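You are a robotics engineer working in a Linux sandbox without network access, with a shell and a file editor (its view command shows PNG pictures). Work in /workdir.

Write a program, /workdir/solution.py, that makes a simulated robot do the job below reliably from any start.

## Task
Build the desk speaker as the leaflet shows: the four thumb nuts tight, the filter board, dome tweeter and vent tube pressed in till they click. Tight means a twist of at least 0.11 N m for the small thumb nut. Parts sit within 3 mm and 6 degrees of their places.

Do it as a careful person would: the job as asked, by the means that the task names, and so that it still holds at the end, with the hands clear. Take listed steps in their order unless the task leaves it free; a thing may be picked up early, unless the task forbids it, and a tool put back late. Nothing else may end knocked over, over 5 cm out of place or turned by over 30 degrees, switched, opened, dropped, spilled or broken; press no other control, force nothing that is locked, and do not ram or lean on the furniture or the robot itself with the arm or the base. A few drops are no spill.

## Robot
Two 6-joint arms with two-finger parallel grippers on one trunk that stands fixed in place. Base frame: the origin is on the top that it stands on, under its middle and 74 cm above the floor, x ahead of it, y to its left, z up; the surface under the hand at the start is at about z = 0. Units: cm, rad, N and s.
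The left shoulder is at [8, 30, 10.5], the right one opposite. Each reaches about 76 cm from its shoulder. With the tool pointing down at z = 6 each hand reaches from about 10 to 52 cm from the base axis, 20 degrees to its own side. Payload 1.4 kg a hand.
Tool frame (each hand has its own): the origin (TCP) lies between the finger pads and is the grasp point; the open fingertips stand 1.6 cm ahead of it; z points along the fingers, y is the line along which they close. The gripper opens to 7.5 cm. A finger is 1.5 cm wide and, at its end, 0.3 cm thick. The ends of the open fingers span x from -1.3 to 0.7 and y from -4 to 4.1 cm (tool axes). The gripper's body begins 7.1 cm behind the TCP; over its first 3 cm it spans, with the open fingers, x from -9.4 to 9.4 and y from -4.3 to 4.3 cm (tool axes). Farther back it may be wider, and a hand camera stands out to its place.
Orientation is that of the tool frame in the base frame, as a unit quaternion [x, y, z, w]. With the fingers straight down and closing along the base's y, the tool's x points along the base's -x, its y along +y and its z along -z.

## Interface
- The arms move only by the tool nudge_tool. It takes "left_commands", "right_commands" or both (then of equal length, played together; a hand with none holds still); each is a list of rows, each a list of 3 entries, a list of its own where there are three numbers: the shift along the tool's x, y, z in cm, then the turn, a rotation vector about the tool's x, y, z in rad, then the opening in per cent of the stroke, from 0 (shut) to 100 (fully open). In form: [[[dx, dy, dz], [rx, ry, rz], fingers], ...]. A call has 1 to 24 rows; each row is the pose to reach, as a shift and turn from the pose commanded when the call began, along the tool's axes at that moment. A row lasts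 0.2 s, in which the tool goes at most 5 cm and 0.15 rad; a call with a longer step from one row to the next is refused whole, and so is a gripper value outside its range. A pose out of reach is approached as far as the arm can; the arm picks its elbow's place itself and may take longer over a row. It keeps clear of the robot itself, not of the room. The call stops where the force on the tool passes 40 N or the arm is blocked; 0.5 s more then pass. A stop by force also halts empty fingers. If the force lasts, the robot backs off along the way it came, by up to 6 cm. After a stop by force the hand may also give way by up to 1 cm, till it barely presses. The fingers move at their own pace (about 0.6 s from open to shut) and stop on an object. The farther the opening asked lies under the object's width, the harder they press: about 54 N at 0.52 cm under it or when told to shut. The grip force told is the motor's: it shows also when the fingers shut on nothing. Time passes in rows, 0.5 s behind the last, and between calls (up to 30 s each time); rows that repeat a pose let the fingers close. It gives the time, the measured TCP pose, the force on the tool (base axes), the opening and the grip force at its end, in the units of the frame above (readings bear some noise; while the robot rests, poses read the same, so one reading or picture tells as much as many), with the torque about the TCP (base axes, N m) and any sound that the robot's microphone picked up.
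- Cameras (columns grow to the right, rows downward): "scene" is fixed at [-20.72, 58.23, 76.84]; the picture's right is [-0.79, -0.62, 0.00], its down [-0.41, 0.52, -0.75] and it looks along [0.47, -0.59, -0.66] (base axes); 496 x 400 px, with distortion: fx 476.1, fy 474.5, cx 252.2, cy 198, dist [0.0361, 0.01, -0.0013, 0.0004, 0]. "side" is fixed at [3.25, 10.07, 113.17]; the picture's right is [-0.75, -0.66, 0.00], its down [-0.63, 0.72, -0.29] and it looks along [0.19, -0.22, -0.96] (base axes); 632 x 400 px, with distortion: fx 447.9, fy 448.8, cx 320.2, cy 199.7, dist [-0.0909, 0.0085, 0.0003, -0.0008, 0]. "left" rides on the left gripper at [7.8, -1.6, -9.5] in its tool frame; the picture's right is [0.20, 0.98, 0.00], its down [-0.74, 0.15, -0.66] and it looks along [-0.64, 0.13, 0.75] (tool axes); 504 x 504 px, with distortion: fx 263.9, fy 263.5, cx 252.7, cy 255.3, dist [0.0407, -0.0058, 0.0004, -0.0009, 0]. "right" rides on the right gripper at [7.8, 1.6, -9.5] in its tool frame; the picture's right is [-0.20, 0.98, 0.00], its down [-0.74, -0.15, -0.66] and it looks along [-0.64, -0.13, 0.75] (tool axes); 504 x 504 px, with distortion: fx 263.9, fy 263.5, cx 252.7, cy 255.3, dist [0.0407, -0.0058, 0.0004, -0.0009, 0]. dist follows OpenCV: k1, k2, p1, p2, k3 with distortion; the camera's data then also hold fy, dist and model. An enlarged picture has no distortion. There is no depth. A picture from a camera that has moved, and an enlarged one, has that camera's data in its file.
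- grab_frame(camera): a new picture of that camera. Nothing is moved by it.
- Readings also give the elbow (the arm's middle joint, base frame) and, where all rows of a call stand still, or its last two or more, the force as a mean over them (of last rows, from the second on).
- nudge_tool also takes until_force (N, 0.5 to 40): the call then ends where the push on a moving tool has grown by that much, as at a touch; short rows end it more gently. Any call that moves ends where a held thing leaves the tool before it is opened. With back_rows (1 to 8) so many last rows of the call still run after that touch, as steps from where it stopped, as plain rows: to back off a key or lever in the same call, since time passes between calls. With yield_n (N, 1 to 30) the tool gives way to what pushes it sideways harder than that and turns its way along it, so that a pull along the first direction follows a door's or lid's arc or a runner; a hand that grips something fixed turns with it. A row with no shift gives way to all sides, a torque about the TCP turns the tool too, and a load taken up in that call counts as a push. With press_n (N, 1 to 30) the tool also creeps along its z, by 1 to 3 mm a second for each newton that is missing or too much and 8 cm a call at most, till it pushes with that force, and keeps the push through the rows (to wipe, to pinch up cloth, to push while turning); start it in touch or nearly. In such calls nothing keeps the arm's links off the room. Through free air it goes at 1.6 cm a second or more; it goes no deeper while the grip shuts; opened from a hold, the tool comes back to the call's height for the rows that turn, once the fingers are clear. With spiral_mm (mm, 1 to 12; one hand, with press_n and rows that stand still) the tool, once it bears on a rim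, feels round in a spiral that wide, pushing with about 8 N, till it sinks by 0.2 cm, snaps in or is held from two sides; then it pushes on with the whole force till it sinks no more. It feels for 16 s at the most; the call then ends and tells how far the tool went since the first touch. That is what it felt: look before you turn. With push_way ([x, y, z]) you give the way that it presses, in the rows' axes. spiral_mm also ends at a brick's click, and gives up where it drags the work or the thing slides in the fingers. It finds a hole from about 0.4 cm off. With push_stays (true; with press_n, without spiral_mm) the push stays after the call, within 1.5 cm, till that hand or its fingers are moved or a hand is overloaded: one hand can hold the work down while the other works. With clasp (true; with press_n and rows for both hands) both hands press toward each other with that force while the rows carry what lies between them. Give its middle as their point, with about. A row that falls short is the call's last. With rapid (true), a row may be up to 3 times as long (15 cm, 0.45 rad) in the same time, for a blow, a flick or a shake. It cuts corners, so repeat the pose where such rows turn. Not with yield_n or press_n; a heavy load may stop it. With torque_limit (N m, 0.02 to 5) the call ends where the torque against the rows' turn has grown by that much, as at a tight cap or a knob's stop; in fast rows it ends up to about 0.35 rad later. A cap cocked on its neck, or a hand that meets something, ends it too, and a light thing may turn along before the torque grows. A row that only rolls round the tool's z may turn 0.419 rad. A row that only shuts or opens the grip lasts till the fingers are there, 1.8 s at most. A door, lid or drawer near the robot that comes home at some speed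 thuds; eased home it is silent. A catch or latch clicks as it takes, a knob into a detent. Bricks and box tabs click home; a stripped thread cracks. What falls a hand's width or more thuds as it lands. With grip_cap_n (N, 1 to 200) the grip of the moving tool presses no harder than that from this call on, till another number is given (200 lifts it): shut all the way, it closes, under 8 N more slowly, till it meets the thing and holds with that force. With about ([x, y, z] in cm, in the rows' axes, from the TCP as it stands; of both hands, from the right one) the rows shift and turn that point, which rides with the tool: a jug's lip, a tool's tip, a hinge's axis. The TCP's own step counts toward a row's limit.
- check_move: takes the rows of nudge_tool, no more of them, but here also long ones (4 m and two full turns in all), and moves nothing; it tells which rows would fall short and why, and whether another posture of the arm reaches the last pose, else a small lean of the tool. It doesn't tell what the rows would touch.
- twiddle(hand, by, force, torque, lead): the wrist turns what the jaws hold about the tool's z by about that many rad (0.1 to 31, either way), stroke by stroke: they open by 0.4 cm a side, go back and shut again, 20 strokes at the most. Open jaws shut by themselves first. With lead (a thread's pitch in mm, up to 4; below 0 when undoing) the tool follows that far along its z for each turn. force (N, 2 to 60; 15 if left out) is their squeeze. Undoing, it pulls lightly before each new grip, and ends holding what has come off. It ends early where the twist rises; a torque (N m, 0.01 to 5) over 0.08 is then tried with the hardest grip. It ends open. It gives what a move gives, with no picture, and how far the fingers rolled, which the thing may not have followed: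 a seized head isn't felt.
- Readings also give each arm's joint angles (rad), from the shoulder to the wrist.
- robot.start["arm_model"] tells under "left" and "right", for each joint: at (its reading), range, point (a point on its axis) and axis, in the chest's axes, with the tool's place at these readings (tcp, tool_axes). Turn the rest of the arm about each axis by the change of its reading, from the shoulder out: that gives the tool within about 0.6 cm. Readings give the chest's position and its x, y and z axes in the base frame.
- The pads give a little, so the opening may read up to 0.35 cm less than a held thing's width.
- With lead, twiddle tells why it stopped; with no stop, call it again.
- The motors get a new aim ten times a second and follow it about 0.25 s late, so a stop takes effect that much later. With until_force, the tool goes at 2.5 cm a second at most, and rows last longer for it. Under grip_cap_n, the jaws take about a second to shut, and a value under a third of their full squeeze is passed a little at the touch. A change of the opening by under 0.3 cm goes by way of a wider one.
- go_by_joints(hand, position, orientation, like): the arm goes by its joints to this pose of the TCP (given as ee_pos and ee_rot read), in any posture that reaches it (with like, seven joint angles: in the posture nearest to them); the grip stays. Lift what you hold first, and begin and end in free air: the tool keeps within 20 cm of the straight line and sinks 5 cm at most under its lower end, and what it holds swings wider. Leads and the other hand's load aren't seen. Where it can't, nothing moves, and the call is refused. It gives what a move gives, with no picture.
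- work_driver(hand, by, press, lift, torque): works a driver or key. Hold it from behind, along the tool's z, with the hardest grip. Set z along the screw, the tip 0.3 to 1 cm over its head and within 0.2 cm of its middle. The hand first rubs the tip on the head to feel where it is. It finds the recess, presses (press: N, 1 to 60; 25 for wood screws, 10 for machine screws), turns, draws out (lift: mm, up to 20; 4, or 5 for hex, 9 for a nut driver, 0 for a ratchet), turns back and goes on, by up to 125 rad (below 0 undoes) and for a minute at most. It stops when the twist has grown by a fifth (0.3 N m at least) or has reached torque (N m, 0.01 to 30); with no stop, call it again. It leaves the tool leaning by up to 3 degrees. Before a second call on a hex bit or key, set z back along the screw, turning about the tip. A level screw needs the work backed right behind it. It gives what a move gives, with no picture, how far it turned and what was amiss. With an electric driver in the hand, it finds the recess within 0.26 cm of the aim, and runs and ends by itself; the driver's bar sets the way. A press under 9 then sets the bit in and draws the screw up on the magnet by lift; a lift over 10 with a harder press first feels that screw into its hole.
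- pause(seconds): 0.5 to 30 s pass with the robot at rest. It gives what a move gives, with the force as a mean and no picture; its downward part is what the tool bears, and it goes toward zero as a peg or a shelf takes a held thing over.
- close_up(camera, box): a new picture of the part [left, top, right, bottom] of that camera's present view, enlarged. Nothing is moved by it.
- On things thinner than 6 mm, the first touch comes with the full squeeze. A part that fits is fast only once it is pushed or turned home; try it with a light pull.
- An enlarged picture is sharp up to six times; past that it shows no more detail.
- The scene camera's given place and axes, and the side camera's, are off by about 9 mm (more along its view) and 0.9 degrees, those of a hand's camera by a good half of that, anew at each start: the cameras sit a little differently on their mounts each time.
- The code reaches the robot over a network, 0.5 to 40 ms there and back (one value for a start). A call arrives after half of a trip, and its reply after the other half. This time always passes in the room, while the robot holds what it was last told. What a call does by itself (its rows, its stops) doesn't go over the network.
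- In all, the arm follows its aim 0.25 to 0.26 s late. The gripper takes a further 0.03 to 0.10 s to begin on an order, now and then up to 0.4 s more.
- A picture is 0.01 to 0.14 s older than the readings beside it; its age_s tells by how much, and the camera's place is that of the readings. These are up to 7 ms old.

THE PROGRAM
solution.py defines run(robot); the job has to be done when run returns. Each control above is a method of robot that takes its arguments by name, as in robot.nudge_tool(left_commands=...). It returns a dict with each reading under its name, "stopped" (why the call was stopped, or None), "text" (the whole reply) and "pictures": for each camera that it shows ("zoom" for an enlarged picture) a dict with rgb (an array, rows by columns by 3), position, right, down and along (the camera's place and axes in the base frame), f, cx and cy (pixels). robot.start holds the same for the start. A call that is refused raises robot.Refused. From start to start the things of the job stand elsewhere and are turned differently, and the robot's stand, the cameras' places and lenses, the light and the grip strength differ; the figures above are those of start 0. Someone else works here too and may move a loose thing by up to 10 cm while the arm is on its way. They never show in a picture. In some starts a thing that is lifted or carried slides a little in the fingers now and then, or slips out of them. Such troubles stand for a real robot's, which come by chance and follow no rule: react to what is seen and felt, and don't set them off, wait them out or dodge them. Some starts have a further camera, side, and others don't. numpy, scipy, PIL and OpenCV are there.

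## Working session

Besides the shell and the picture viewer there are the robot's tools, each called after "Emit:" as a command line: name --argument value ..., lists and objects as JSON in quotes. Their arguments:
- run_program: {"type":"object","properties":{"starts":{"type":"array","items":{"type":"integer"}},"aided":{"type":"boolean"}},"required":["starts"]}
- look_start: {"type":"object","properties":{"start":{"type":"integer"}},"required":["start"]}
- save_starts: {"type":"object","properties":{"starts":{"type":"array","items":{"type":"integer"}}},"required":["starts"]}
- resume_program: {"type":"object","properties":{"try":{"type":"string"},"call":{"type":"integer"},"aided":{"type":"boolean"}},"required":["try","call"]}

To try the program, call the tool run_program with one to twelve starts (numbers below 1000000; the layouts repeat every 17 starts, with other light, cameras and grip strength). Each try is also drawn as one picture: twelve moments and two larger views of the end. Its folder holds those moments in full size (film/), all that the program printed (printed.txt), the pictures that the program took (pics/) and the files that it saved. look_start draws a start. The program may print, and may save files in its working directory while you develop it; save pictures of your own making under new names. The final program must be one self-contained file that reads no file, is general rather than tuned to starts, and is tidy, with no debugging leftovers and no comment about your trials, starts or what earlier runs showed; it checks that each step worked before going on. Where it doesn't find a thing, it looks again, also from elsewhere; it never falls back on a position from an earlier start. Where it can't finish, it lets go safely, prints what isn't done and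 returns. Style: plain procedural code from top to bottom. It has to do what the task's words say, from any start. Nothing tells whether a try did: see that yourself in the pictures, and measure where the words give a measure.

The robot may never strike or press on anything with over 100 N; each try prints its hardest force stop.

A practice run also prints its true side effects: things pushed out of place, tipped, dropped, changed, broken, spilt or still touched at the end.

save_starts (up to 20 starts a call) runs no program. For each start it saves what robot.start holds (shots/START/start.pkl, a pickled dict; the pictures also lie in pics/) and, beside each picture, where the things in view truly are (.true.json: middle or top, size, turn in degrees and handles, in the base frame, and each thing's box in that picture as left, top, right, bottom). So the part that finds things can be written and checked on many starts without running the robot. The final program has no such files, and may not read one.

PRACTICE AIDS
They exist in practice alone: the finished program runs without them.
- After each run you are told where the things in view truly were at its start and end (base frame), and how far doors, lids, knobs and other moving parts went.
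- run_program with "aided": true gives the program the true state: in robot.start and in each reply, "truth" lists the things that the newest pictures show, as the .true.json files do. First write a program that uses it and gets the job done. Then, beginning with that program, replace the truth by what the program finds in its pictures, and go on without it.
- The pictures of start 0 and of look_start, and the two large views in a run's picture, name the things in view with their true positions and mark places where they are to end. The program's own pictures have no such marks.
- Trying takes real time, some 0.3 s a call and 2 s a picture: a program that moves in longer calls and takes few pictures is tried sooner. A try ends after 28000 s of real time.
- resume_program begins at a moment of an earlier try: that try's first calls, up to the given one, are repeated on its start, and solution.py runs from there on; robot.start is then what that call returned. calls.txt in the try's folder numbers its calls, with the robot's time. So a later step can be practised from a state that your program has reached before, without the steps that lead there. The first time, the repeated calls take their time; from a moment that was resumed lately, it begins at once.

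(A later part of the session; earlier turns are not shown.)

```bash
cd /workdir; cat src/9hold*
```

```text
# ---------------------------------------------------------------- taking, carrying and putting down

def look(hand, thing, margin=1.0, shifts=(0,)):
    return sight(snap(hand, around(thing, margin)), thing, 0.4, shifts)


def find_again(hand, thing):
    """Looks round for a thing that isn't where it was: first from here, then from elsewhere."""
    if thing["state"] != "missing":
        lose(thing)
    observe(snap(hand))
    return survey(lambda: thing["state"] != "missing")


def settle(hand, T, point, near, tries=3):
    """Lands the tool at a pose, and again while a point that rides with it is farther off than that. Returns how far off it is."""
    for _ in range(tries):
        land(hand, T)
        error = apply(T, point) - apply(where(W[hand]), point)
        note("settle", error, np.degrees(untwist(inv(where(W[hand])) @ T)[3:]))  #DEV
        if np.linalg.norm(error * (1, 1, 0.7)) < near:
            break
    return np.linalg.norm(error)


def take(thing, way):
    """Picks a thing up in the planned way. False if it has moved or the grip failed."""
    hand, arm = way["hand"], W[way["hand"]]
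    use(hand)
    arm["opening"], expected = way["opening"], where(thing)
    if not travel(hand, readings_for(hand, backed(thing, where(thing) @ way["grip"]))):
        thing["failed"].append((hand, way["way"]))
        return False
    seen = look(hand, thing, 2.0, (0.15, 0.8))
    if seen is None:
        observe(snap(hand), LANDMARKS)
    if seen is False or thing["state"] == "missing" or seen is None and (thing["kind"] in LANDMARKS or doubt(arm, thing) > 0.4):
        thing["failed"].append((hand, way["way"]))
        find_again(hand, thing)
        return False
    change = untwist(inv(expected) @ where(thing))
    if np.linalg.norm(change[:3]) > 2 or np.linalg.norm(change[3:]) > 0.15:
        return False
    if np.linalg.norm(change[:3]) > 0.5:
        shift(hand, backed(thing, where(thing) @ way["grip"]))
    land(hand, at(0, 0, 0.4) @ where(thing) @ way["grip"])
    if way["width"] < 2 or thing["kind"] == "baffle":
        look(hand, thing, margin=0.5)
    there = settle(hand, where(thing) @ way["grip"], (0, 0, 1.2), 0.1) < 0.6
    if not there or not -0.45 < set_fingers(hand, 0)[hand + "_finger_gap"] - way["width"] < (0.5 if thing["kind"] == "baffle" else 0.2):
        set_fingers(hand, way["opening"])
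        shift(hand, backed(thing, where(thing) @ way["grip"]))
        loosen(thing, resting(where(thing), 0.5, 0.1, 0.1, 0.01))
        thing["failed"].append((hand, way["way"]))
        if not seen:
            find_again(hand, thing)
        return False
    thing["origin"] = where(thing)
    hold(hand, thing, way)
    rise(hand, 4, 1.0)
    return check_load(hand)


def hold(hand, thing, way):
    """Notes that the fingers have closed on a thing, which centres it between them and squares it to them."""
    arm = W[hand]
    off = untwist(relative(arm, thing)[0] @ way["grip"]) * (1, 0, 1, 0, 1, 0)
    A = adjoint(way["grip"])
    put(thing, arm, twist(off) @ inv(way["grip"]), A @ np.diag(np.square([0.08, 0.03, 0.08, 0.015, 0.03, 0.02])) @ A.T + 1e-6 * np.eye(6))
    thing.update(state="held", way=way)
    thing.pop("share", None)
    arm["load"] = thing


def check_load(hand, view=None):
    """Sees how the load sits in the fingers, where it may have slid. False if it is gone."""
    arm, thing = W[hand], W[hand]["load"]
    if arm["gap"] < thing["way"]["width"] - 0.55:
        note("dropped", thing["kind"])  #DEV
        arm["load"] = None
        put(thing, None, where(thing), [1] * 6)
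        lose(thing)
        return False
    view, A = view or snap(hand, around(thing, 0.8)), adjoint(inv(relative(arm, thing)[0]) @ at(0, 0, 1.2))
    creep, slide = (A @ np.diag(np.square([x, 0.01, x, 0.004, turn, 0.004])) @ A.T for x, turn in ((0.025, 0.008), (0.3, 0.12)))
    loosen(thing, creep)
    others, (T, _, cov) = scene_of(view, thing), relative(view["camera"], thing)
    fit = best_fit(view, thing, others, T, cov, 0.4, 30)
    if fit[0] < 0.85 * thing.get("share", 1):
        other = best_fit(view, thing, others, T, cov + slide, 0.5, 16)
        if other[0] > max(0.38, fit[0] + 0.12):
            note("SLID", thing["kind"], untwist(inv(T) @ other[1]))  #DEV
            loosen(thing, slide)
            fit = other
    if fit[0] > 0.27:
        accept(view, thing, fit, others)
    thing.setdefault("share", max(0.5, fit[0]))
    return True


def tool_for(hand, T):
    """The tool's pose that brings its load to a pose."""
    return T @ inv(relative(W[hand], W[hand]["load"])[0])


def let_go(hand, height):
    """Opens the fingers and lifts the hand off its load."""
    thing = W[hand]["load"]
    set_fingers(hand, thing["way"]["opening"] - 0.4)
    put(thing, None, where(thing), [0.1] * 3 + [0.01] * 3)
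    thing["state"], W[hand]["load"] = "loose", None
    rise(hand, height)


def set_down(hand, goal):
    """Stands the load on the bench."""
    thing = W[hand]["load"]
    if not travel(hand, readings_for(hand, tool_for(hand, at(0, 0, 3) @ goal))) or not check_load(hand):
        return False
    land(hand, tool_for(hand, at(0, 0, 0.6) @ goal))
    shift(hand, tool_for(hand, at(0, 0, -0.4) @ goal), 0.25)
    shift(hand, where(W[hand]))
    let_go(hand, 4)
    T = upright(where(thing), goal[2, 3])
    put(thing, None, T, resting(T, 0.25, 0.05, *((0.3, 0.03) if goal[2, 3] > 0.3 else ())))
    return True


def put_away(hand):
    """Stands a load that couldn't be fitted on a free spot, or else where it came from, so that it can be taken another way."""
    thing, bodies = W[hand]["load"], obstacles(hand)
    thing["failed"].append((hand, thing["way"]["way"]))
    stops = (at(x, y, 0, yaw) for x, y, _ in free_spots(thing)[:150] for yaw in np.arange(0, 2 * np.pi, np.pi / 4))
    for stop in stops:
        tools = [tool_for(hand, at(0, 0, z) @ stop) for z in (0, 3)]
        if strain(hand, tools) and is_clear(hand, tools, thing["way"]["opening"], bodies) and has_room(thing, stop, bodies):
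            if set_down(hand, stop) or not W[hand]["load"]:
                return True
            break
    return set_down(hand, thing["origin"]) or not W[hand]["load"]


def drag(thing):
    """Draws a part that is too far off nearer by its rim. False if there is no way to."""
    way = thing["kind"] in RIMS and plan_drag(thing)
    note("DRAG", thing["kind"], way and (way[0], way[2][:3, 3]))  #DEV
    if not way:
        return False
    (hand, pinch, move), opening = way, RIMS[thing["kind"]][2]
    use(hand)
    W[hand]["opening"], expected = opening, where(thing)
    if not travel(hand, readings_for(hand, expected @ pinch @ at(0, 0, -4))):
        return False
    for back in (4, 1.6):
        land(hand, where(thing) @ pinch @ at(0, 0, -back))
        if look(hand, thing, 2.0, (0.15, 0.8)) is False or np.linalg.norm(where(thing)[:3, 3] - expected[:3, 3]) > 2.5:
            return find_again(hand, thing)
    settle(hand, where(thing) @ pinch @ at(0, 0, -1.2), (0, 0, 1.6), 0.1)
    shift(hand, where(thing) @ pinch, 0.25)
    if set_fingers(hand, 0, grip_cap_n=15)[hand + "_finger_gap"] > 0.15:
        start = where(W[hand])
        shift(hand, move @ start, 0.7)
        T = at(*(where(W[hand]) - start)[:2, 3], 0) @ where(thing)
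        put(thing, None, T, resting(T, 0.8, 0.2))
    set_fingers(hand, opening, grip_cap_n=200)
    shift(hand, where(W[hand]) @ at(0, 0, -4), 0.6)
    return look(hand, thing, 3.0, (0.15, 2)) or find_again(hand, thing)


def bring_near(cabinet):
    """Carries the cabinet to where a hand can work in it from above, if it stands too far off for that."""
    for _ in range(4):
        if not survey(lambda: cabinet["state"] != "missing") or min(np.linalg.norm((where(cabinet)[:3, 3] - BASE[hand])[:2]) for hand in HANDS) < 39:
            return
        way = next((way for way in (choose(cabinet, where(cabinet), stop, 4) for stop in islice(stops_for(cabinet, 2.5), 40)) if way), None)
        note("BRING", way and (way["hand"], round(np.degrees(way["way"][1])), way["goal"][:3, 3]))  #DEV
        if way is None:
            return
        if take(cabinet, way) and set_down(way["hand"], way["goal"]):
            find_work(way["hand"])
        elif W[way["hand"]]["load"]:
            put_away(way["hand"])
```

```bash
cd /workdir; cat src/6move* src/8plan*
```

```text
# ---------------------------------------------------------------- moving without hitting anything

STROKE = 7.5
SHAKE = np.array([0.014, 0.02, -0.018, 0.018, 0.014, 0.014])
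# How far the tool sweeps, in cm, for one rad of each joint.
SWEEP = np.array([45, 45, 35, 22, 18, 12])
# Lift of the forearm and fold of the arm, in rad, that a path may take to get over things.
DETOURS = [(0, 0), (0.1, 0.06), (0.2, 0.12), (0.1, 0.3), (0.35, 0.2), (0.25, 0.45), (0.55, 0.35), (0.4, 0.7), (0.75, 0.6)]


def call(name, **arguments):
    reply = getattr(W["robot"], name)(**arguments)
    if "left_ee_pos" in reply:
        read_arms(reply)
    heard = str(reply.get("heard"))
    if "snap" in heard or "pop" in heard:
        W["clicked"] = "pop" not in heard
    note_call(name, arguments, reply)  #DEV
    return reply


def hand_points(hand, gap):
    """Points on the fingers, the gripper's body and its camera, each with the room that it needs."""
    points, sections = [], np.array(FINGER)
    for z in (1.6, 1.1, 0.5, -0.2, -0.9, -1.8, -2.8, -3.9, -5.1, -6.6):
        back, inner, outer = (np.interp(-z, -sections[:, 0], column) for column in sections.T[1:])
        points += [(x, k * (gap / 2 + y), z, 0.17 - 0.06 * z) for x in np.linspace(0.68, back, 2 + int(0.7 - back))
                   for y in (inner, outer) for k in SIDES]
    points += [(x, y, z, 0.8) for x in np.linspace(-9.4, 5, 8) for y in (-4.2, -1.4, 1.4, 4.2) for z in (-7.1, -12) if x < 0 or abs(y) < 2 or z < -8]
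    housing = apply(camera_mount(hand), [(x, y, z) for x in (-2.2, 0, 2.2) for y in (-2.2, 0, 2.2) for z in (0, -2.5)])
    return np.vstack([points, np.c_[housing, np.full(len(housing), 0.8)]])


def edge_points(body, T, room):
    """Points along the edges of a body, thinned out, each with the room that it needs."""
    a, b = body["points"][body["ends"][:, 0]], body["points"][body["ends"][:, 1]]
    points = np.vstack([a + (b - a) * share for share in np.linspace(0, 1, 16)])
    points = points[np.unique(np.round(points / min(1.5, body["radius"] / 3)), axis=0, return_index=True)[1]]
    return np.c_[apply(T, points), np.full(len(points), room)]


def arm_points(frames):
    """Balls along the upper arm, the forearm and the wrist."""
    balls = [(2, (0, 0, 15)), (3, (0, 0, 0)), (3, (4, 0, 6)), (3, (14, 0, 6)), (4, (0, 0, 0)), (5, (0, 0, 0)), (6, (0, 0, -4))]
    return np.array([(*apply(frames[k], point), 5.0) for k, point in balls])


def obstacles(hand, skip=None, arms=True):
    """What a hand has to keep clear of; without arms, the other arm is taken to be out of the way."""
    other = HANDS[hand == "left"]
    bodies = W["fixtures"] + limbs(hand)[:1] + (limbs(other) + [(W[other]["shape"], where(W[other]))] if arms else limbs(other)[:1])
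    bodies += [(body, at(*BASE[side][:2], 0)) for body, side in zip(KEEP_OUT, (hand, other))]
    return bodies + [(thing["shape"], where(thing)) for thing in known() if thing is not skip and thing is not W[hand]["load"]]


def on_grid(field, points):
    cell = np.clip(np.round(points[:, :2] - CELLS[0, :2]).astype(int), 0, (len(GRID_X) - 1, len(GRID_Y) - 1))
    return field.reshape(len(GRID_X), -1)[cell[:, 0], cell[:, 1]]


def distances(points, bodies, limit=7.0):
    """From each point to the nearest body or tall obstacle."""
    nearest = np.minimum(limit, np.maximum(on_grid(W["to tall"], points), points[:, 2] - on_grid(W["tall"], points)))
    for body, T in bodies:
        local = (points[:, :3] - T[:3, 3]) @ T[:3, :3]
        near = np.nonzero(np.linalg.norm(local - body["middle"], axis=1) < body["radius"] + limit)[0]
        if len(near):
            d = local[near].astype(np.float32) @ body["planes"][:, :3].T + np.where(body["lids"], -1e3, body["planes"][:, 3])
            d = np.maximum.reduceat(d, body["starts"], axis=1)
            for h in np.nonzero(body["hole"])[0]:
                d[:, :h] = np.maximum(d[:, :h], -d[:, h:h + 1])
            nearest[near] = np.minimum(nearest[near], d[:, ~body["hole"]].min(1))
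    return nearest


def clearance(hand, qs, points, bodies, tools=None, floors=0.0):
    """For each posture, how much more room than it needs the arm has; points ride with the tool."""
    chains = [true_chain(hand, q)[0] for q in qs]
    tools = [frames[-1] for frames in chains] if tools is None else tools
    riding = np.vstack([np.c_[apply(T, points[:, :3]), points[:, 3]] for T in tools])
    balls = np.vstack([arm_points(frames) for frames in chains])
    rooms = [(distances(p, bodies, limit) - p[:, 3]).reshape(len(qs), -1).min(1) for p, limit in ((riding, 3.0), (balls, 7.0))]
    return np.min(rooms + [(p[:, 2] - p[:, 3]).reshape(len(qs), -1).min(1) - floors for p in (riding, balls)], 0)


def riding_points(hand):
    arm = W[hand]
    points = hand_points(hand, max(arm["gap"], arm["opening"]))
    if not arm["load"]:
        return points
    return np.vstack([points, edge_points(arm["load"]["shape"], relative(arm, arm["load"])[0], 1.2 if arm["load"]["kind"] == "cabinet" else 0.2)])


def filled(corners):
    """Joint readings, close together, along straight legs from corner to corner."""
    return np.vstack([np.linspace(a, b, 2 + int(np.abs(b - a) @ SWEEP / 2.5)) for a, b in zip(corners, corners[1:])])


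def is_free(trip, *corners):
    """Whether a path keeps its distance from everything; less is asked near the trip's ends."""
    path = filled(corners)
    apart = np.abs(path[:, None] - trip["ends"]) @ SWEEP
    needed, floors = np.minimum(trip["margin"], (trip["rooms"] + 0.12 * apart).min(1)), np.minimum(4.0, (trip["lows"] + 0.15 * apart).min(1))
    return all(np.all(clearance(trip["hand"], path[k::4], trip["points"], trip["bodies"], None, floors[k::4]) >= needed[k::4])
               for k in (2, 0, 1, 3) if k < len(path))


def explore(trip):
    """Grows trees of free legs from both ends of a trip until they meet. Returns the corners, or None."""
    trees, rng = [[[q]] for q in trip["ends"]], W["rng"]
    for n in range(700):
        own, other = trees[n % 2], trees[1 - n % 2]
        target = posture(trip["hand"], *rng.uniform((-2.2, 16, 8, -0.2, -1.9), (2.2, 44, 34, 0.9, 1.9)))
        if n % 3:
            target = own[rng.integers(len(own))][-1] + rng.normal(0, 5 / SWEEP)
        near = min(own, key=lambda way: np.abs(way[-1] - target) @ SWEEP)
        q = np.clip(near[-1] + (target - near[-1]) * min(1, 30 / (np.abs(target - near[-1]) @ SWEEP)), *trip["limits"])
        if (chain(trip["hand"], q)[-1, 2, 2] < -0.2 or n % 3) and is_free(trip, near[-1], q):
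            own.append(near + [q])
            across = min(other, key=lambda way: np.abs(way[-1] - q) @ SWEEP)
            if is_free(trip, q, across[-1]):
                return (own[-1] + across[::-1])[::1 - 2 * (n % 2)]
    return None


def route(hand, goal, margin):
    """A path of joint readings from where the arm is to a goal that keeps this margin, or None."""
    ends, points, bodies = np.array([W[hand]["q"], goal]), riding_points(hand), obstacles(hand)
    trip = dict(hand=hand, ends=ends, points=points, bodies=bodies, margin=margin, limits=(LOW + 0.07, HIGH - 0.07),
                rooms=np.minimum(margin, clearance(hand, ends, points, bodies)) - 0.15,
                lows=[max(0, apply(where(dict(hand=hand, q=q)), points[:, :3])[:, 2].min() - 2.5) for q in ends])
    if trip["rooms"][1] < -1.2:
        note("goal blocked", trip["rooms"])  #DEV
        return None
    detours = [np.array([0, -fold, fold - lift, lift * 0.8, 0, 0]) for lift, fold in DETOURS]
    for pair in [(d, d) for d in detours] + [pair for d in detours[2:] for pair in ((d, detours[0]), (detours[0], d))]:
        corners = [ends[0], *np.clip(ends + pair, *trip["limits"]), goal]
        if is_free(trip, *corners):
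            return filled(corners)
    corners = explore(trip)
    note("explore", margin, corners and len(corners))  #DEV
    if corners is None:
        return None
    kept = [0]
    while kept[-1] < len(corners) - 1:
        kept.append(next(k for k in range(len(corners) - 1, kept[-1], -1) if k == kept[-1] + 1 or is_free(trip, corners[kept[-1]], corners[k])))
    return filled([corners[k] for k in kept])


def between(A, B, count):
    way = untwist(inv(A) @ B)
    return [A @ twist(way * (k + 1) / count) for k in range(count)]


def nudge(hand, poses, openings=None, **options):
    """Commands the tool, as the arm reads it, through these poses, and keeps track of where the command has got to."""
    arm, steps, fingers, scale = W[hand], [], [], 3 if "rapid" in options else 1
    for before, T, opening in zip([arm["aimed"]] + poses, poses, openings or [arm["opening"]] * len(poses)):
        way = untwist(inv(before) @ T) / scale
        steps += between(before, T, 1 + int(max(np.linalg.norm(way[:3]) / 4.8, np.linalg.norm(way[3:]) / 0.145)))
        fingers += [min(100.0, 100 * opening / STROKE)] * (len(steps) - len(fingers))
        arm["opening"] = opening
    for first in range(0, len(steps), 24):
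        start, part = arm["aimed"], steps[first:first + 24]
        rows = [[row[:3].tolist(), row[3:].tolist(), f] for row, f in zip((untwist(inv(start) @ T) for T in part), fingers[first:])]
        reply = call("nudge_tool", **{hand + "_commands": rows}, **options)
        here, arm["aimed"] = chain(hand, arm["q"])[-1], part[-1]
        reply["whole"] = not reply["stopped"] and "out of reach" not in reply["text"]
        if "row's line" in reply["text"]:
            passed = [start] + [T for a, b in zip([start] + part, part) for T in between(a, b, 12)]
            arm["aimed"] = min(passed, key=lambda T: np.linalg.norm(T[:3, 3] - here[:3, 3]))
        elif not reply["whole"]:
            arm["aimed"] = here
        if not reply["whole"]:
            break
    return reply


def follow(hand, path):
    """Runs along a path, easing in and out. False if the arm was stopped."""
    tools = [chain(hand, q)[-1] for q in path]
    pace = (3.4, 0.11) if W[hand]["load"] else (4.2, 0.125)
    steps = [untwist(inv(a) @ b) for a, b in zip(tools, tools[1:])]
    marks = np.r_[0, np.cumsum([max(np.linalg.norm(s[:3]) / pace[0], np.linalg.norm(s[3:]) / pace[1], 1e-6) for s in steps])]
    for part in np.array_split(np.linspace(0, marks[-1], 601), 1 + int(marks[-1] / 21.5)):
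        count = 3 + int(part[-1] - part[0])
        speed = np.minimum(1, np.minimum(np.arange(count) + 1, count - np.arange(count)) / 2)
        along = part[0] + (part[-1] - part[0]) * np.cumsum(speed) / speed.sum()
        qs = np.array([np.interp(along, marks, column) for column in path.T]).T
        if not nudge(hand, [chain(hand, q)[-1] for q in qs])["whole"]:
            return False
    return True


def travel(hand, goal, margins=(1.0, 0.3)):
    """Takes the arm through free air to these joint readings. After a stop it tries a wider berth first."""
    if joint_room(goal) < 0:
        note("travel", hand, goal, "out of range")  #DEV
        return False
    for tries in (margins, (2.0, *margins)):
        path = next((path for path in (route(hand, goal, margin) for margin in tries) if path is not None), None)
        note("travel", hand, goal, "no route" if path is None else len(path))  #DEV
        if path is None:
            return False
        if follow(hand, path):
            return True
    return False


def as_read(hand, T):
    return chain(hand, readings_for(hand, T))[-1]


def line(hand, T, step, most=24):
    """Poses on the straight way to where the tool really is at T, so many cm apart."""
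    start, end = W[hand]["aimed"], as_read(hand, T)
    way = untwist(inv(start) @ end)
    return between(start, end, min(most, 1 + int(max(np.linalg.norm(way[:3]) / step, np.linalg.norm(way[3:]) / 0.06))))


def shift(hand, T, step=1.2, **options):
    return nudge(hand, line(hand, T, step), **options)


def land(hand, T, step=1.2):
    """Goes to a pose in free air and shakes off the joints' friction there; what is left over is the arm's sag."""
    q = readings_for(hand, T)
    nudge(hand, line(hand, T, step, 14) + [chain(hand, q + SHAKE * share)[-1] for share in (1, -0.9, 0.75, -0.6, 0.45, -0.3, 0.15, 0)])
    W[hand]["aimed"] = chain(hand, W[hand]["q"])[-1]


def rise(hand, height, step=1.2):
    """Lifts the tool straight up, as far as the arm's reach allows."""
    T = where(W[hand])
    while height > 0.3 and joint_room(readings_for(hand, at(0, 0, height) @ T)) < 0:
        height -= 0.3
    return shift(hand, at(0, 0, height) @ T, step)


def set_fingers(hand, opening, **options):
    W[hand]["opening"] = min(opening, STROKE)
    return nudge(hand, [W[hand]["aimed"]] * 2, **options)


def posture(hand, turn, reach, height, tilt, roll=0.0):
    """Joint readings for the tool at a turn about the shoulder, a reach from it and a height, tilted outward."""
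    T = at(*BASE[hand][:2], 0, turn) @ pose(ry(-tilt) @ rz(roll) @ DOWN, (reach, 0, height))
    return joint_angles(hand, T) - W["x"][W[hand]["states"][OFFSET]]


def park(hand):
    """Lifts an arm out of the other's way."""
    outward = 1 if hand == "left" else -1
    for turn, reach in ((0.7, 30), (0.35, 30), (0, 30), (0, 36), (-0.2, 36), (-0.5, 36)):
        q = posture(hand, outward * turn, reach, 26, 0.6)
        if clearance(hand, [q], riding_points(hand), obstacles(hand))[0] > 1.5 and travel(hand, q):
            return


def use(hand):
    """Clears the way for a hand."""
    if W["working"] not in (None, hand):
        park(W["working"])
    W["working"] = hand
# ---------------------------------------------------------------- choosing a hand and a grip

# Grips on an upright part: x, y and height of the fingertips, turn of the closing line from the part's y, width, opening.
GRIPS = {
    "cabinet": [(-1.5, 6.4 * k, 4.6, 0, 1.2, 3.0) for k in SIDES],
    "board": [(0, 0.105, 1.2, 0, 4.79, 6.0), (0, 1.1, 1.2, np.pi / 2, 2.8, 3.9), (0, -1.6, 1.2, np.pi / 2, 2.78, 3.9)],
    "ring": [(0, 0, 0.7, 0, 5.4, 6.6)],
    "brace": [(0, 0, 4.0, np.pi / 2, 0.9, 2.4)],
    "dowel": [(0, 0, 2.0, 0, 0.78, 2.4)],
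    "baffle": [(1.93, 1.63, 0.1, 1.816, 5.75, 6.9), (2.0, -2.08, 0.1, 1.266, 6.15, 7.3), (6.2, -0.45, 0.1, 0, 3.3, 4.4),
               (-4.6, 5.52, 0.1, 0, 3.06, 4.4), (-4.6, -5.52, 0.1, 0, 3.06, 4.4)],
    "driver": [(0, 0, 3.9, 0, 2.24, 3.4)],
    "nut": [(0, 0, 0.45, 0, 1.77, 3.0)],
    "tube": [(0, 0, 3.85, 0, 4.0, 5.2)],
    "tweeter": [(0, 0, 2.05, 0, 5.2, 6.4)],
}
# Parts with a rim that can be pinched from farther off than any grip reaches: radius and height of the fingertips, opening.
RIMS = {"tweeter": (1.86, 2.25, 2.6), "driver": (4.5, 3.82, 2.4)}
TILTS = np.radians([0, 8, 16, 24, 32, 36, 40, 44, 48, 56, 64, -8, -16, -24, -32, -39])
TURNS = 24


def grip_pose(grip, tilt, turn):
    """The tool's pose in the part's frame; it is tilted about its closing line, the camera's side down."""
    x, y, z, yaw = grip[:4]
    edge = np.clip(0.75 * tilt, -0.3, 0.55)
    z += max((0.68 - edge) * np.sin(tilt), (-0.4 - edge) * np.sin(tilt))
    return at(x, y, z, yaw + turn * 2 * np.pi / TURNS) @ pose(ry(-tilt) @ DOWN) @ at(-edge, 0, -1.6)


def grips_of(kind):
    """All ways to hold a part, as (grip, tilt, turn)."""
    turns = range(TURNS) if kind == "driver" or not SYMMETRY[kind] else (0, TURNS // 2)
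    return [(grip, tilt, turn) for grip in GRIPS[kind] for tilt in TILTS for turn in turns]


def rough_readings(hand, T):
    return joint_angles(hand, T) - W["x"][W[hand]["states"][OFFSET]]


def strain(hand, tools):
    """How awkward it is for an arm to take these poses; None where it can't."""
    total = 0
    for T in tools:
        q = rough_readings(hand, T)
        if joint_room(q) < 0.035:
            return None
        rooms = np.minimum(q - LOW, HIGH - q)
        total += np.sum(0.03 / rooms) + 0.15 * abs(q[5]) + 0.3 * abs(q[4] - np.pi / 2)
    return total / len(tools)


def backed(thing, T):
    """The tool drawn back from a grip until the fingertips are well above the thing."""
    rise = apply(where(thing), thing["shape"]["points"])[:, 2].max() + 1.5 - apply(T, (0, 0, 1.6))[2]
    return at(0, 0, 0.5 * rise) @ T @ at(0, 0, 0.5 * rise / T[2, 2])


def is_allowed(hand, T):
    """Whether the robot's own guard against meeting itself lets the tool get to a pose."""
    if min(np.linalg.norm(T[:2, 3] - BASE[hand][:2]) - 16, np.linalg.norm(T[:2, 3]) - 11) > 0:
        return True
    row = untwist(inv(W[hand]["aimed"]) @ as_read(hand, T)).tolist()
    text = call("check_move", **{hand + "_commands": [[row[:3], row[3:], 40]]})["text"]
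    note("guard", hand, T[:3, 3], T[:3, 2], text[-150:])  #DEV
    return not ("robot's body" in text and "no clear posture" in text)


def is_clear(hand, tools, opening, bodies):
    """Whether an arm can take these poses with room to spare; the first is the tightest."""
    qs = [rough_readings(hand, T) for T in tools]
    return (clearance(hand, qs, hand_points(hand, opening), bodies, tools).min() > 0
            and all(joint_room(q) > 0.2 or joint_room(readings_for(hand, T)) > 0.02 for q, T in zip(qs, tools)) and is_allowed(hand, tools[0]))


def hidden(hand, tool, body, T, bodies):
    """The share of a body that a hand's camera can't see from a pose of the tool."""
    back = inv(tool @ camera_mount(hand))
    points = apply(back, edge_points(body, T, 0)[:, :3])
    return np.mean(cast([(other, back @ B) for other, B in bodies], points / points[:, 2:])[0] < points[:, 2] - 0.5)


def distaste(thing, hand, grip, turn):
    """What speaks against a grip from the ones that have failed on this thing."""
    return sum(0.4 + (way[0] == grip) * max(0, np.cos((way[2] - turn) * 2 * np.pi / TURNS)) ** 4 for who, way in thing["failed"] if who == hand)


def choose(thing, start, goal, height):
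    """The easiest way for one hand to take a thing from a pose and lower it from a height to a goal, or None."""
    kind, offers, checked, best = thing["kind"], [], {}, None
    there = dict(thing, on=None, T=start @ inv(twist(W["x"][thing["slot"]])))
    step = TURNS // SYMMETRY[kind] if SYMMETRY[kind] else 1
    for hand in HANDS:
        ends = {}
        for way in grips_of(kind):
            G = grip_pose(*way)
            if (start @ G)[2, 2] < -0.3:
                ends[way, 0] = [start @ G, backed(there, start @ G)]
            if (goal @ G)[2, 2] < -0.3:
                ends[way, 1] = [goal @ G, at(0, 0, height) @ goal @ G]
        costs = {key: strain(hand, tools) for key, tools in ends.items()}
        for ((grip, tilt, turn), end), cost in costs.items():
            for other in range(turn % step, TURNS, step) if end == 0 and cost is not None else ():
                keys = ((grip, tilt, turn), 0), ((grip, tilt, other), 1)
                if costs.get(keys[1]) is not None:
                    total = cost + costs[keys[1]] + 1.5 * abs(tilt) + 0.4 * GRIPS[kind].index(grip) + 0.2 * (hand != W["working"])
                    offers.append((total + distaste(thing, hand, grip, turn), hand, [(key, ends[key]) for key in keys]))
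    around_it = {hand: obstacles(hand, thing, arms=False) for hand in HANDS}
    for total, hand, legs in sorted(offers, key=lambda offer: offer[0]):
        if best and total >= best["cost"]:
            break
        for key, (low, high) in legs:
            (grip, _, _), end = key
            if (hand, key) not in checked:
                tools = [low @ twist(untwist(inv(low) @ high) * share) for share in (0, 0.25, 0.6, 1)]
                clear = is_clear(hand, tools, grip[5] - 0.4 * end, around_it[hand] + [(thing["shape"], start)] * (1 - end))
                checked[hand, key] = np.inf if not clear else 0 if end else 3 * hidden(hand, high, thing["shape"], start, around_it[hand])
            total += checked[hand, key]
            if total == np.inf:
                break
        if total < (best["cost"] if best else np.inf):
            G = grip_pose(*legs[0][0][0])
            best = dict(hand=hand, grip=G, width=grip[4], opening=grip[5], goal=legs[1][1][0] @ inv(G), cost=total, way=legs[0][0][0])
    return best


def free_spots(thing):
    """Bare places on the mat with room for a thing, the handiest first."""
    radius = min(7.5, np.linalg.norm(thing["shape"]["points"][:, :2], axis=1).max())
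    cells = CELLS[(W["space"] > radius + 1) & np.all(CELLS[:, :2] % 3 == 0, 1)]
    room = distances(cells + (0, 0, 0.5), obstacles("left", thing, arms=False), radius + 5) - radius
    reach = np.array([np.linalg.norm(cells[:, :2] - BASE[hand][:2], axis=1) for hand in HANDS])
    own, far = (np.argmin([np.linalg.norm(where(t)[:3, 3] - BASE[hand]) for hand in HANDS]) for t in (thing, one("cabinet")))
    stretch = 3 * np.abs(reach.min(0) - 28) if thing["kind"] == "cabinet" else np.maximum(np.abs(reach[[own, far]] - 32), 6).sum(0)
    cost = stretch - 2 * room + 2 * np.maximum(18 - cells[:, 0], 0)
    return cells[room > 2][np.argsort(cost[room > 2])]


def has_room(thing, T, bodies, room=1.2):
    points = edge_points(thing["shape"], T, 0)
    return distances(points, bodies).min() > room and on_grid(W["space"], points).min() > 0


def stops_for(thing, room):
    """Poses in which a thing can stand on the mat for a while, the handiest first."""
    yaws = np.arange(0, 2 * np.pi, np.pi / 6) if SYMMETRY[thing["kind"]] in (1, 2) else [0]
    bodies = obstacles("left", thing, arms=False)
    return (T for T in (at(x, y, 0, yaw) for x, y, _ in free_spots(thing)[:60] for yaw in yaws) if has_room(thing, T, bodies, room))


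def plan(thing, goal, height):
    """The next move toward a goal: straight there, or to a free spot from which the goal can be reached."""
    start = where(thing)
    way = choose(thing, start, goal, height)
    if way:
        return dict(way, final=True)
    for stop in islice(stops_for(thing, 1.2), 60) if choose(thing, start, start, 3) else ():
        way = choose(thing, start, stop, 3)
        if way and choose(thing, stop, goal, height):
            return dict(way, final=False)
    return None


def rim_pinches(thing, hand, bodies):
    """Poses of the tool, nearly level and closing up and down, in which the fingertips reach round a part's rim."""
    start, (radius, z, opening) = where(thing), RIMS[thing["kind"]]
    bearing = np.arctan2(*(start[:2, 3] - BASE[hand][:2])[::-1])
    for pitch, skew, side in product(np.radians([19, 22, 25, 28]), (0, -0.12, 0.12), SIDES):
        T = at(*start[:2, 3], 0, bearing + skew) @ pose(ry(pitch - np.pi / 2) @ rz(side * np.pi / 2) @ DOWN, (-radius, 0, z)) @ at(0, 0, -1.6)
        tools = [T, T @ at(0, 0, -4)]
        if strain(hand, tools) and is_clear(hand, tools, opening, bodies + [(thing["shape"], start)]):
            yield T


def plan_drag(thing):
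    """Hand, pinch and shift with which a part that no grip reaches can be drawn to where one does, or None."""
    start, opening = where(thing), RIMS[thing["kind"]][2]
    for hand in sorted(HANDS, key=lambda hand: np.linalg.norm(start[:3, 3] - BASE[hand])):
        bodies = obstacles(hand, thing, arms=False)
        for T, length, heading in product(islice(rim_pinches(thing, hand, bodies), 4), (16, 12, 8), (0, 0.3, -0.3, 0.6, -0.6)):
            pull = -length * rz(np.arctan2(T[1, 2], T[0, 2]) + heading)[:, 0]
            moves = [at(*pull * share) for share in (1, 0.8, 0.55, 0.3)]
            tools = [moves[0] @ T @ at(0, 0, -4)] + [move @ T for move in moves]
            if (all(distances(edge_points(thing["shape"], move @ start, 0), bodies).min() > 1 for move in moves)
                    and on_grid(W["space"], np.array([(move @ start)[:3, 3] for move in moves[:2]])).min() > 1.5
                    and strain(hand, tools) and is_clear(hand, tools, opening, bodies) and choose(thing, moves[0] @ start, moves[0] @ start, 3)):
                return hand, inv(start) @ T, moves[0]
    return None
```

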